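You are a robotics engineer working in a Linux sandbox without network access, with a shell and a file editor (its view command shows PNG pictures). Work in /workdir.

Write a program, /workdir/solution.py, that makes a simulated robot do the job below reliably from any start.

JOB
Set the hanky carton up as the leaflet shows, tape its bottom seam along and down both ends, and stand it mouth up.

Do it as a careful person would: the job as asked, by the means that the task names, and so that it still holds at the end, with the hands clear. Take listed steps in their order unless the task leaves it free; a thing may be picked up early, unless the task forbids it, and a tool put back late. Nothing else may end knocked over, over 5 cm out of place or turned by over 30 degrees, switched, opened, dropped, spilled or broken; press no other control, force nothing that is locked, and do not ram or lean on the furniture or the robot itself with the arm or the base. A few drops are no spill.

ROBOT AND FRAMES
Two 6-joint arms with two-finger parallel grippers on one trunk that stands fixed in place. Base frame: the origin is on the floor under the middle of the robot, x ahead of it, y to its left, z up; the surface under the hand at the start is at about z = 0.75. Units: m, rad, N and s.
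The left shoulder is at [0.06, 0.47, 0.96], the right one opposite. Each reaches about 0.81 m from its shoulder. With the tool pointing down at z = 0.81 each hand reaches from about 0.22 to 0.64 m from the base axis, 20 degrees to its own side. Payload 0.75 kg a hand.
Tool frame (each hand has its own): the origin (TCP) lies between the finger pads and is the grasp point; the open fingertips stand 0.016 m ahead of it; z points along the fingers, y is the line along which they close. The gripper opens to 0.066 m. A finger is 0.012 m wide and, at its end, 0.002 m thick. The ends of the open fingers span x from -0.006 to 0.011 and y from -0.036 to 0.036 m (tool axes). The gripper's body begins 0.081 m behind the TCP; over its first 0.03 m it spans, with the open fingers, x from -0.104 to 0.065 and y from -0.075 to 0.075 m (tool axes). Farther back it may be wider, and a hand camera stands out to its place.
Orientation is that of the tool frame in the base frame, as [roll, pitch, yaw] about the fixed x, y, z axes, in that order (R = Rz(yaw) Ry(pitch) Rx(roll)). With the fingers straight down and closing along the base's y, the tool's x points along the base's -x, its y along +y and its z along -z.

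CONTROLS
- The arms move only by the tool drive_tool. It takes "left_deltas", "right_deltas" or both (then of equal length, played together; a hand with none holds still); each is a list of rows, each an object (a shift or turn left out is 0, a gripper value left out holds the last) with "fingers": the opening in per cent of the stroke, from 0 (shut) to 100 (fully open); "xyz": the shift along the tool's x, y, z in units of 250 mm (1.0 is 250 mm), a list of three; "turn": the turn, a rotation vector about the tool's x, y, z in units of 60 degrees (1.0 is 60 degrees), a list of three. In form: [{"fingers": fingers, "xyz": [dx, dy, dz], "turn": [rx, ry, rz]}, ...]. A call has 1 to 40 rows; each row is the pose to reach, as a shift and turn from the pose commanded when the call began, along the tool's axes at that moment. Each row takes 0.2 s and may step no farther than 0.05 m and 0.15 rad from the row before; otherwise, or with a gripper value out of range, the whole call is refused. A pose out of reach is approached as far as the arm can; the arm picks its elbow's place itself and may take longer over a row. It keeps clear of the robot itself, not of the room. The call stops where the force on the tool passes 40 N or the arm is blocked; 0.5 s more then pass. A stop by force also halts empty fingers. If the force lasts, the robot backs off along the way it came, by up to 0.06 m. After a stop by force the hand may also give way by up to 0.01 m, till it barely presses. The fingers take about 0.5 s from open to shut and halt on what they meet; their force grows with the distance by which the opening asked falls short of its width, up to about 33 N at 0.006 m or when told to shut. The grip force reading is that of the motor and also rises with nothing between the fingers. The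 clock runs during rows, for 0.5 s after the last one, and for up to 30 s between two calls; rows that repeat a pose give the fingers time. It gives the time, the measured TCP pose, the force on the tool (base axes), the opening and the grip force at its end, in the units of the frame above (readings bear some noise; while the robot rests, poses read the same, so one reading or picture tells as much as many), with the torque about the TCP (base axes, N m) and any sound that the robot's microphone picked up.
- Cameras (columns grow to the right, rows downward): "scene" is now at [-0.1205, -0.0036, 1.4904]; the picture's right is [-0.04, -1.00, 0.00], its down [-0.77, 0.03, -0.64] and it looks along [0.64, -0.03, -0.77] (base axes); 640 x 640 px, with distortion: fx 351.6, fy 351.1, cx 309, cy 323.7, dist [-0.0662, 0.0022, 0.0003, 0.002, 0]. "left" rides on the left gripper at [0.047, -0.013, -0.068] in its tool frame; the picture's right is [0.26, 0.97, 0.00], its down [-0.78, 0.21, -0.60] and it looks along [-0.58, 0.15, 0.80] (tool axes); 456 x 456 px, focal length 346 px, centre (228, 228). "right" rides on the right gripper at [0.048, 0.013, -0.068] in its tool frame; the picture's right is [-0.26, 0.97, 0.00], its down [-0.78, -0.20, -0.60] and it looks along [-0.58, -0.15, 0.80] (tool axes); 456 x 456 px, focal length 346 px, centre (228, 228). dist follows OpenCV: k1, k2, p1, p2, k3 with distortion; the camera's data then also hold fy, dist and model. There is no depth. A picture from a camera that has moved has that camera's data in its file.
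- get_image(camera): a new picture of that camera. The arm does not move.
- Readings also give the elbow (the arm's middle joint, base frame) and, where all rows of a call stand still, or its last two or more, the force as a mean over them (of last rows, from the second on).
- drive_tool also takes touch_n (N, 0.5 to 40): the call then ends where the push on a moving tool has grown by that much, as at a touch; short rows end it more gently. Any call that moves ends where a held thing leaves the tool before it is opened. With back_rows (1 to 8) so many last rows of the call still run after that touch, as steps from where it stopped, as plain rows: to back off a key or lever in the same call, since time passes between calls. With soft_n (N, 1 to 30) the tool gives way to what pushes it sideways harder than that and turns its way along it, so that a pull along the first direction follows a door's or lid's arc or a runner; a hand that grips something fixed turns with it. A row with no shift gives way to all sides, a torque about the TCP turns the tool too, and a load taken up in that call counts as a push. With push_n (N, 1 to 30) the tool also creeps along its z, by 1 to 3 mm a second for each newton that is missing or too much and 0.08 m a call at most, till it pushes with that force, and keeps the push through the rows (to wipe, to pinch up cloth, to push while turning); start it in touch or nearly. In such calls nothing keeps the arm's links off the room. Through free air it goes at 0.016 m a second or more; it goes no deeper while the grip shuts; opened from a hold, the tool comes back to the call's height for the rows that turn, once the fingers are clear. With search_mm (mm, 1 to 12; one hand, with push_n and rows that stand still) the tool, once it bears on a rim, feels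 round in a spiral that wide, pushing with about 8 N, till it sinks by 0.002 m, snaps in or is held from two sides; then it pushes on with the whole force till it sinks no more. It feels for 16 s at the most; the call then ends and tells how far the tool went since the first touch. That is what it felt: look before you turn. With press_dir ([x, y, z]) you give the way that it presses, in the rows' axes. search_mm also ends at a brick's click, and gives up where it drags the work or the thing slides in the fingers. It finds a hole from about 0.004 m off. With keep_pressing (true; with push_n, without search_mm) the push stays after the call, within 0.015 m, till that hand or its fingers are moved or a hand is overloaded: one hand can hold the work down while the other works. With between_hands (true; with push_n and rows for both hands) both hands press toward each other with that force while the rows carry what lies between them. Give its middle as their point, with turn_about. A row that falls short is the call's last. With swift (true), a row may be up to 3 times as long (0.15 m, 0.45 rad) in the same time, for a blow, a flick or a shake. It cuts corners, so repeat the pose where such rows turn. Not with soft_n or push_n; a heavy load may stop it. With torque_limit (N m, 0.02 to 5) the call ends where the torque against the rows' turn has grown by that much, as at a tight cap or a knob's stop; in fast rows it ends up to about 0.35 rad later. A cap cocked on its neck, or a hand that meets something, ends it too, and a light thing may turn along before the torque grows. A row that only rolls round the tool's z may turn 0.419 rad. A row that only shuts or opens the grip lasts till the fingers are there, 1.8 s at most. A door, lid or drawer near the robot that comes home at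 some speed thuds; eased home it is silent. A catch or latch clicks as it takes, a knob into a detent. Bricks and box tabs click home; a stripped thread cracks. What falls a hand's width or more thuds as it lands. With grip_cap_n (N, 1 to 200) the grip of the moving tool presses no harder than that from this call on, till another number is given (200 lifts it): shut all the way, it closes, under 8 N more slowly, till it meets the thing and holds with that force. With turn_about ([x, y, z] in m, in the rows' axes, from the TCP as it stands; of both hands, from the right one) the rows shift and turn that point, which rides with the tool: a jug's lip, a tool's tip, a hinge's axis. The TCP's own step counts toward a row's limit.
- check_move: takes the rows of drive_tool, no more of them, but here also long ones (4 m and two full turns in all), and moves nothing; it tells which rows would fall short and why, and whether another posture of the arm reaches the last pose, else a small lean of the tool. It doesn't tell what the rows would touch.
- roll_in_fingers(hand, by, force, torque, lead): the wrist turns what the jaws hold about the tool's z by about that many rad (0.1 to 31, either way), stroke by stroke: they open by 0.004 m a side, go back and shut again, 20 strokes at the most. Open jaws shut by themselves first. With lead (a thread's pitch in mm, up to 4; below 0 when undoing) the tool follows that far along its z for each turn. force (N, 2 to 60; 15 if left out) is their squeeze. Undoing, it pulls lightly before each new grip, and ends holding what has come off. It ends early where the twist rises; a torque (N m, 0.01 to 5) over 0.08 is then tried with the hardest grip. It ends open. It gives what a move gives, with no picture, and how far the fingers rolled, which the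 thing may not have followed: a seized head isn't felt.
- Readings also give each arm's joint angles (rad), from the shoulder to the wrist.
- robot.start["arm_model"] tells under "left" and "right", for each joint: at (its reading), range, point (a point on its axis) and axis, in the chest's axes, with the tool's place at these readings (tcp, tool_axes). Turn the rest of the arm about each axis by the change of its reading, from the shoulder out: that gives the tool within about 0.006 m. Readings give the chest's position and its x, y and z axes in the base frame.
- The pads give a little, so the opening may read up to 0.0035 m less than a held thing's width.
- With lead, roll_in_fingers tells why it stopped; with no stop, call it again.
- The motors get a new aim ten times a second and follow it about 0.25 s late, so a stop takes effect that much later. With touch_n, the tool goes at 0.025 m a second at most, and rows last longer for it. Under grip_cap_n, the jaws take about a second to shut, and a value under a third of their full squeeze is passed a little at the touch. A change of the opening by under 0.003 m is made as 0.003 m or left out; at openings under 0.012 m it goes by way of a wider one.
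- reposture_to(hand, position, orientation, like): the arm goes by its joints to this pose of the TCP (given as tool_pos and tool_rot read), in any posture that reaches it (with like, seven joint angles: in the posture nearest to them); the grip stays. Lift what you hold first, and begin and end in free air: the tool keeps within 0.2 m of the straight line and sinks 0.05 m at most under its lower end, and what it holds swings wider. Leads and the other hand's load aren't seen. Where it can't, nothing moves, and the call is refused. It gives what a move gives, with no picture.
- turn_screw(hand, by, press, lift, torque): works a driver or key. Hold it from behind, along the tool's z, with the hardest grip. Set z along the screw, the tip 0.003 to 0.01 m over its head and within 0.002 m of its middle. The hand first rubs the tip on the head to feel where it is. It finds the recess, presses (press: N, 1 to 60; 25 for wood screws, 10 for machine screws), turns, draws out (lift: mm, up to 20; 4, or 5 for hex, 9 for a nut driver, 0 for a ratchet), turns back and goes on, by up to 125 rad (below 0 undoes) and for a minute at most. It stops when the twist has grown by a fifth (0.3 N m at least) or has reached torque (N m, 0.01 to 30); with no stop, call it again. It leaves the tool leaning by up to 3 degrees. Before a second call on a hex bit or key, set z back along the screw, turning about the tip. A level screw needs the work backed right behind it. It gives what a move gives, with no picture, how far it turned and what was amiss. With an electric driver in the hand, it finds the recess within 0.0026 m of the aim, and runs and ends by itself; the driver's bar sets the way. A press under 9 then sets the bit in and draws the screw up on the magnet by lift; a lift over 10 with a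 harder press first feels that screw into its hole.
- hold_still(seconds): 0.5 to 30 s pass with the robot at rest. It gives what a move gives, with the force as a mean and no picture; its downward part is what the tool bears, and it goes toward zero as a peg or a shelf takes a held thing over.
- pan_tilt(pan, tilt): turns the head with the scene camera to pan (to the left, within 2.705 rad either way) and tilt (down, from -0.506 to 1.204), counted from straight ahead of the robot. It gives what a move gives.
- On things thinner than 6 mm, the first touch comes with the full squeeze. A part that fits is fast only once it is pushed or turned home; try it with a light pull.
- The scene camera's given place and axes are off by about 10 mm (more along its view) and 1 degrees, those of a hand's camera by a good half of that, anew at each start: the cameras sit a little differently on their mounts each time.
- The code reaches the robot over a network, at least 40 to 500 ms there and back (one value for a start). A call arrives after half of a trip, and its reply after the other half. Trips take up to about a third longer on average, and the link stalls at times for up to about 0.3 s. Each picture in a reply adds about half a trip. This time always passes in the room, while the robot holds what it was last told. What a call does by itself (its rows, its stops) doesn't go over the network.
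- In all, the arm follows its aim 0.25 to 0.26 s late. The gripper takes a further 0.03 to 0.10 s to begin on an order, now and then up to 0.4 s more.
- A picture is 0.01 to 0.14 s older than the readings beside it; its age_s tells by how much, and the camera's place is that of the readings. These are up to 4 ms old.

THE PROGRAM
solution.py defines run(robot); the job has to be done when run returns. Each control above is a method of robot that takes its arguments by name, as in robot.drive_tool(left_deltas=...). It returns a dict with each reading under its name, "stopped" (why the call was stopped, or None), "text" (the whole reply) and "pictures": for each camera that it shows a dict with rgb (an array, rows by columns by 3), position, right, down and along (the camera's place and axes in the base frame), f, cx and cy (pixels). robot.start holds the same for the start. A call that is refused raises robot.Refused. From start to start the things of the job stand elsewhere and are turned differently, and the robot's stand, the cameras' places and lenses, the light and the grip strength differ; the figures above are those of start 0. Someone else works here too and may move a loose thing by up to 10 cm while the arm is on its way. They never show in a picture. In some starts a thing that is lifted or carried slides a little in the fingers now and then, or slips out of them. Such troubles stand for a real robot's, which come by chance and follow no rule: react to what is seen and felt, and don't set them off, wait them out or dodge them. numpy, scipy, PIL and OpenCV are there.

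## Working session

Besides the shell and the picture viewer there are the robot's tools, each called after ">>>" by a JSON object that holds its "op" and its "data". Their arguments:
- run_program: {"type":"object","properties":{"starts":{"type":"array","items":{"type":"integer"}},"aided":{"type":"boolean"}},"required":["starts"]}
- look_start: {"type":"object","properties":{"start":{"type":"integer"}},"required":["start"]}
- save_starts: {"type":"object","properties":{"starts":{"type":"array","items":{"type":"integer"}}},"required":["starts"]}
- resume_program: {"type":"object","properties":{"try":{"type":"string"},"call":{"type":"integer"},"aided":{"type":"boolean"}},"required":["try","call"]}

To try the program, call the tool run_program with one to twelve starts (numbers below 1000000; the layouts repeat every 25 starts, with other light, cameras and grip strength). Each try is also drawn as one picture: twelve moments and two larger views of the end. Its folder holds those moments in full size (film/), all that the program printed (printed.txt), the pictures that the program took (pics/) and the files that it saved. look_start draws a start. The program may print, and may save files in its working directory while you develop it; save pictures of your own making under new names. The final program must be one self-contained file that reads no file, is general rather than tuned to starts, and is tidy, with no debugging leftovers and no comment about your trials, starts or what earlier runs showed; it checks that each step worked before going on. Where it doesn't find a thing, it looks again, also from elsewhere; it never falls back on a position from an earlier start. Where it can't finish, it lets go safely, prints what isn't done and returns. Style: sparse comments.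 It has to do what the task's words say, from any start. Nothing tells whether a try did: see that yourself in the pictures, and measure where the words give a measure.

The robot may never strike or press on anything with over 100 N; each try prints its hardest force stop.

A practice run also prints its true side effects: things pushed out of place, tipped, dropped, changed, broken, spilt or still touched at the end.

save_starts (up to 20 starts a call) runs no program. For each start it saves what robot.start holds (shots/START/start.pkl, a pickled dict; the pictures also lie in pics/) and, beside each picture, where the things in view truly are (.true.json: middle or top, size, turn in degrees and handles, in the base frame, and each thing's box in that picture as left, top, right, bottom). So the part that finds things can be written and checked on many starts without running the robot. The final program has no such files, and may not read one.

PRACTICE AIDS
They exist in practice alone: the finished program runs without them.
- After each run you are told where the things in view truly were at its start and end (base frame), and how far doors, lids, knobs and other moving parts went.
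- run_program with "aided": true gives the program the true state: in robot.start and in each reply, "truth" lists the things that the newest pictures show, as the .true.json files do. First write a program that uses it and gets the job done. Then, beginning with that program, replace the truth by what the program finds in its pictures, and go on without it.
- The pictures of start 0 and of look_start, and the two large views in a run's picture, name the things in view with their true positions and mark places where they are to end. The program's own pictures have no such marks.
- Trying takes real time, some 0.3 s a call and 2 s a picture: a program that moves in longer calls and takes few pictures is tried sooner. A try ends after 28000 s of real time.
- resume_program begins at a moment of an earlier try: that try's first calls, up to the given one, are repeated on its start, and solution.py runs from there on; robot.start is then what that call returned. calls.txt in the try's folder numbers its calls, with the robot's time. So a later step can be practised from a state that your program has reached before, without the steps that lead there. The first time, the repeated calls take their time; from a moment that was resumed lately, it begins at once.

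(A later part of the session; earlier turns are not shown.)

View /workdir/v/a1.png

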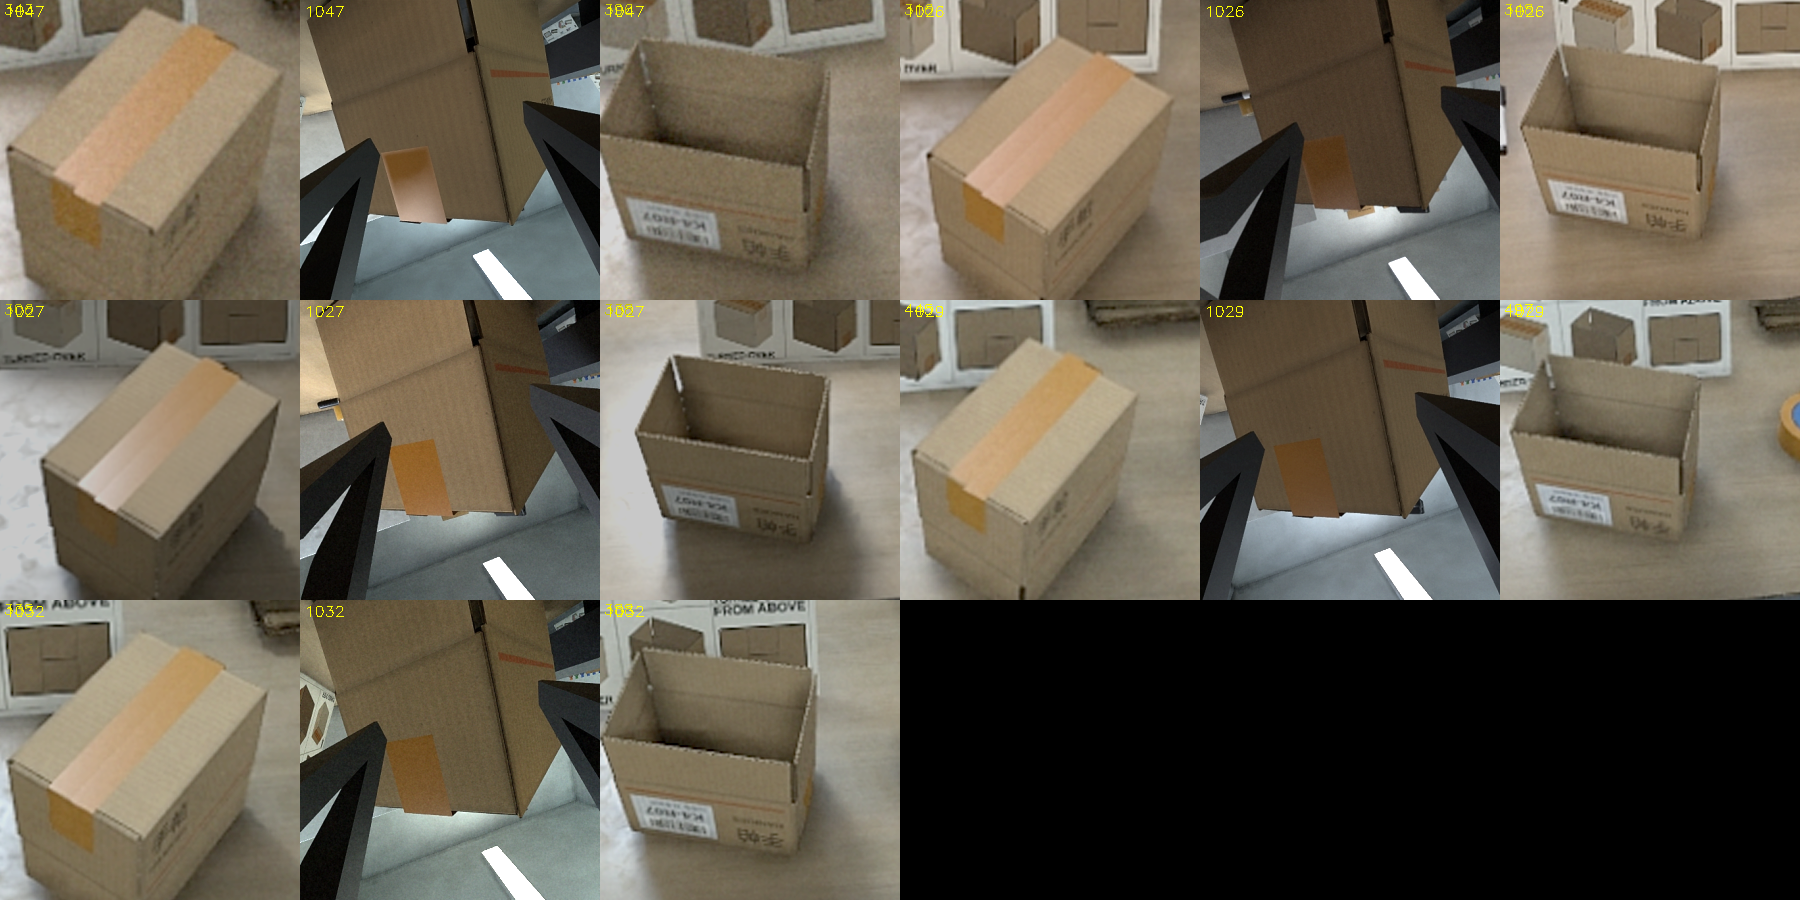

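View /workdir/v/a2.png

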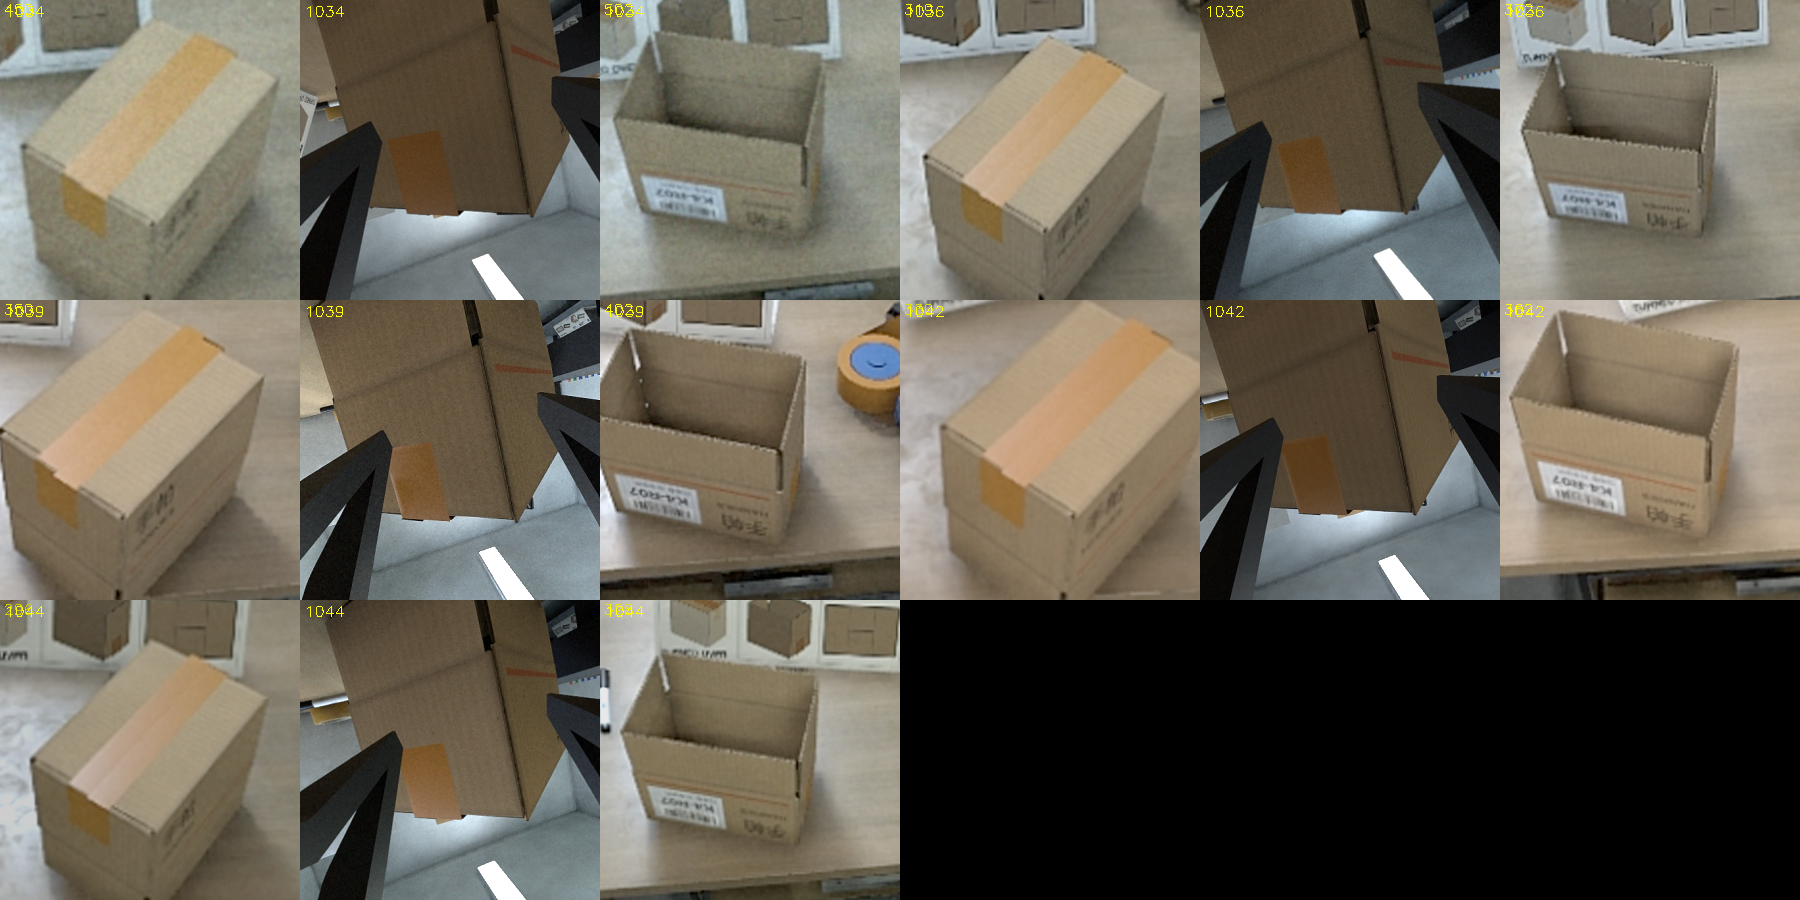

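```bash
cd /workdir && for s in 1027 1029 1034; do echo == $s; grep -n -i "stop\|left the\|block\|refus" runs/113_start$s/calls.txt | cut -c1-200 | head -5; done; diff solution.py runs/113_start1047/solution.py && echo final_is_tested; ls runs/113_start1034 runs/113_start1034/film; grep -n "#" solution.py | grep -v "# -----" | cut -c1-150 | head -30
```

```text
== 1027
== 1029
== 1034
final_is_tested
runs/113_start1034:
calls.txt
film
film.png
pics
printed.txt
solution.py

runs/113_start1034/film:
00_0s.png
01_527s.png
02_634s.png
03_710s.png
04_759s.png
05_841s.png
06_942s.png
07_988s.png
08_995s.png
09_1007s.png
10_1021s.png
11_1050s.png
```

View /workdir/runs/113_start1034/film.png

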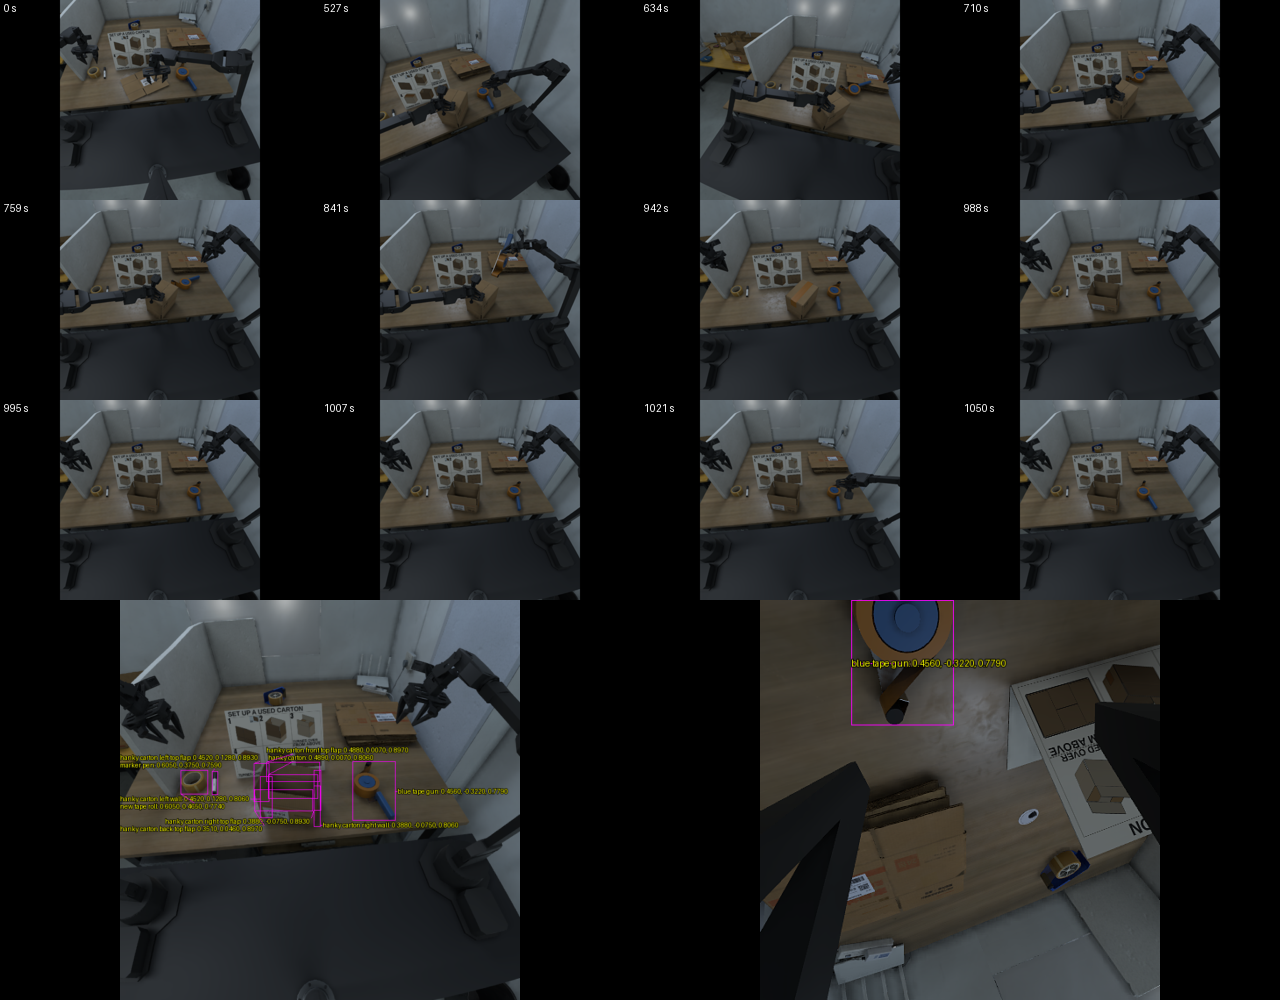

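View /workdir/runs/113_start1027/film.png

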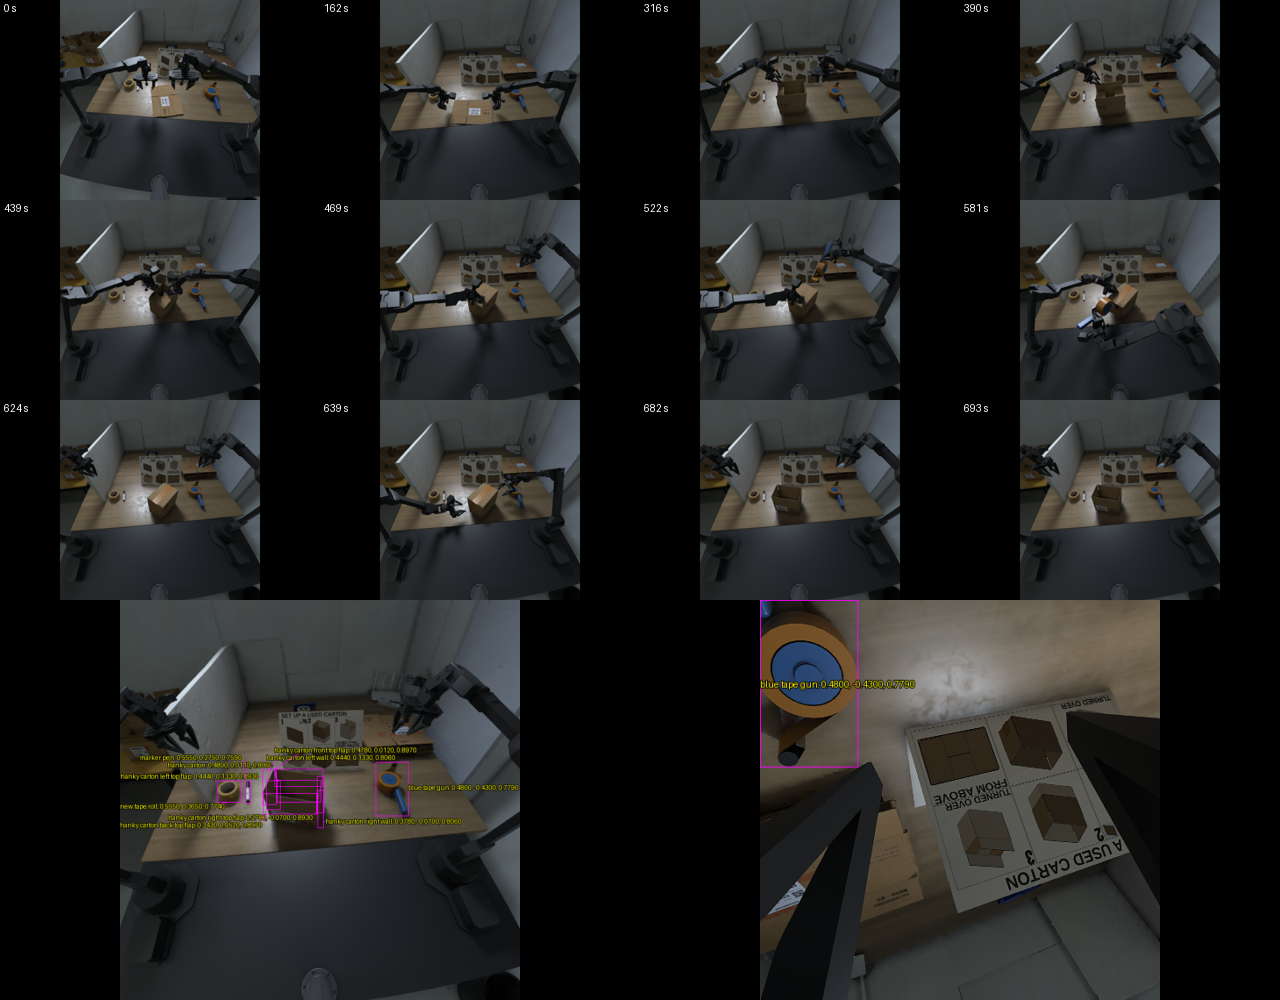

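```bash
cd /workdir && for s in 1027 1026; do echo == $s; awk '{print $1,$2,$4}' runs/113_start$s/calls.txt | awk '{ if ($3!=p) { if (p) printf "%s-%s:%s×%d ", a, t, substr(p,1,5), n; a=$1; n=0; p=$3 } n++; t=$2 } END {print ""}' | cut -c1-2500; done
```

```text
== 1027
1-1.2:pan_t×1 2-3.8:drive×1 3-4.1:get_i×2 5-6.3:drive×1 6-6.6:get_i×2 8-13.9:drive×1 9-14.2:get_i×2 11-18.3:drive×1 12-18.6:get_i×2 14-23.0:drive×1 15-23.3:get_i×2 17-26.5:drive×1 18-26.9:get_i×2 20-29.3:drive×1 21-29.6:get_i×2 23-36.0:drive×1 24-36.3:get_i×2 26-41.6:drive×1 27-77.3:get_i×10 37-92.2:drive×1 38-92.7:get_i×3 41-127.4:drive×7 48-146.2:get_i×6 54-161.3:drive×1 55-161.9:get_i×3 58-217.3:drive×25 83-217.9:get_i×3 86-233.8:drive×1 87-234.3:get_i×3 90-252.9:drive×9 99-253.4:get_i×3 102-269.9:drive×1 103-270.4:get_i×3 106-281.4:drive×2 108-282.0:get_i×3 111-305.9:drive×11 122-306.4:get_i×3 125-316.0:drive×1 126-316.6:get_i×3 129-343.9:drive×14 143-344.4:get_i×3 146-355.6:drive×1 147-356.1:get_i×3 150-369.6:drive×6 156-372.7:hold_×1 157-375.7:drive×2 159-376.2:get_i×3 162-389.8:drive×2 164-390.4:get_i×3 167-404.9:drive×5 172-405.4:get_i×3 175-415.9:drive×1 176-416.4:get_i×3 179-444.0:drive×16 195-444.6:get_i×3 198-457.1:drive×2 200-457.6:get_i×3 203-468.4:drive×3 206-479.2:get_i×6 212-496.6:drive×1 213-497.1:get_i×3 216-522.2:drive×6 222-522.7:get_i×3 225-621.8:drive×51 276-623.5:repos×2 278-632.4:get_i×5 283-638.2:drive×1 284-643.7:get_i×4 288-681.5:drive×20 
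== 1026
1-1.4:pan_t×1 2-4.3:drive×1 3-5.0:get_i×2 5-7.4:drive×1 6-8.1:get_i×2 8-15.6:drive×1 9-16.3:get_i×2 11-20.5:drive×1 12-21.2:get_i×2 14-25.9:drive×1 15-26.5:get_i×2 17-29.9:drive×1 18-30.6:get_i×2 20-33.2:drive×1 21-34.0:get_i×2 23-40.6:drive×1 24-41.3:get_i×2 26-46.8:drive×1 27-86.9:get_i×10 37-103.4:drive×1 38-104.5:get_i×3 41-141.4:drive×7 48-162.7:get_i×6 54-178.2:drive×1 55-179.4:get_i×3 58-238.9:drive×26 84-240.3:get_i×3 87-256.7:drive×1 88-257.9:get_i×3 91-278.6:drive×9 100-279.8:get_i×3 103-296.4:drive×1 104-297.5:get_i×3 107-309.6:drive×3 110-310.8:get_i×3 113-337.0:drive×12 125-338.1:get_i×3 128-347.9:drive×1 129-349.1:get_i×3 132-378.3:drive×14 146-379.4:get_i×3 149-390.9:drive×1 150-392.0:get_i×3 153-408.0:drive×7 160-411.3:hold_×1 161-414.7:drive×2 163-415.9:get_i×3 166-430.0:drive×2 168-431.1:get_i×3 171-444.7:drive×5 176-445.8:get_i×3 179-457.0:drive×1 180-458.2:get_i×3 183-489.2:drive×18 201-490.3:get_i×3 204-502.4:drive×2 206-503.6:get_i×3 209-517.6:drive×6 215-529.5:get_i×6 221-545.7:drive×1 222-546.9:get_i×3 225-572.8:drive×6 231-573.9:get_i×3 234-683.4:drive×53 287-691.0:get_i×5 292-696.8:drive×1 293-702.2:get_i×4 297-742.9:drive×20 
```

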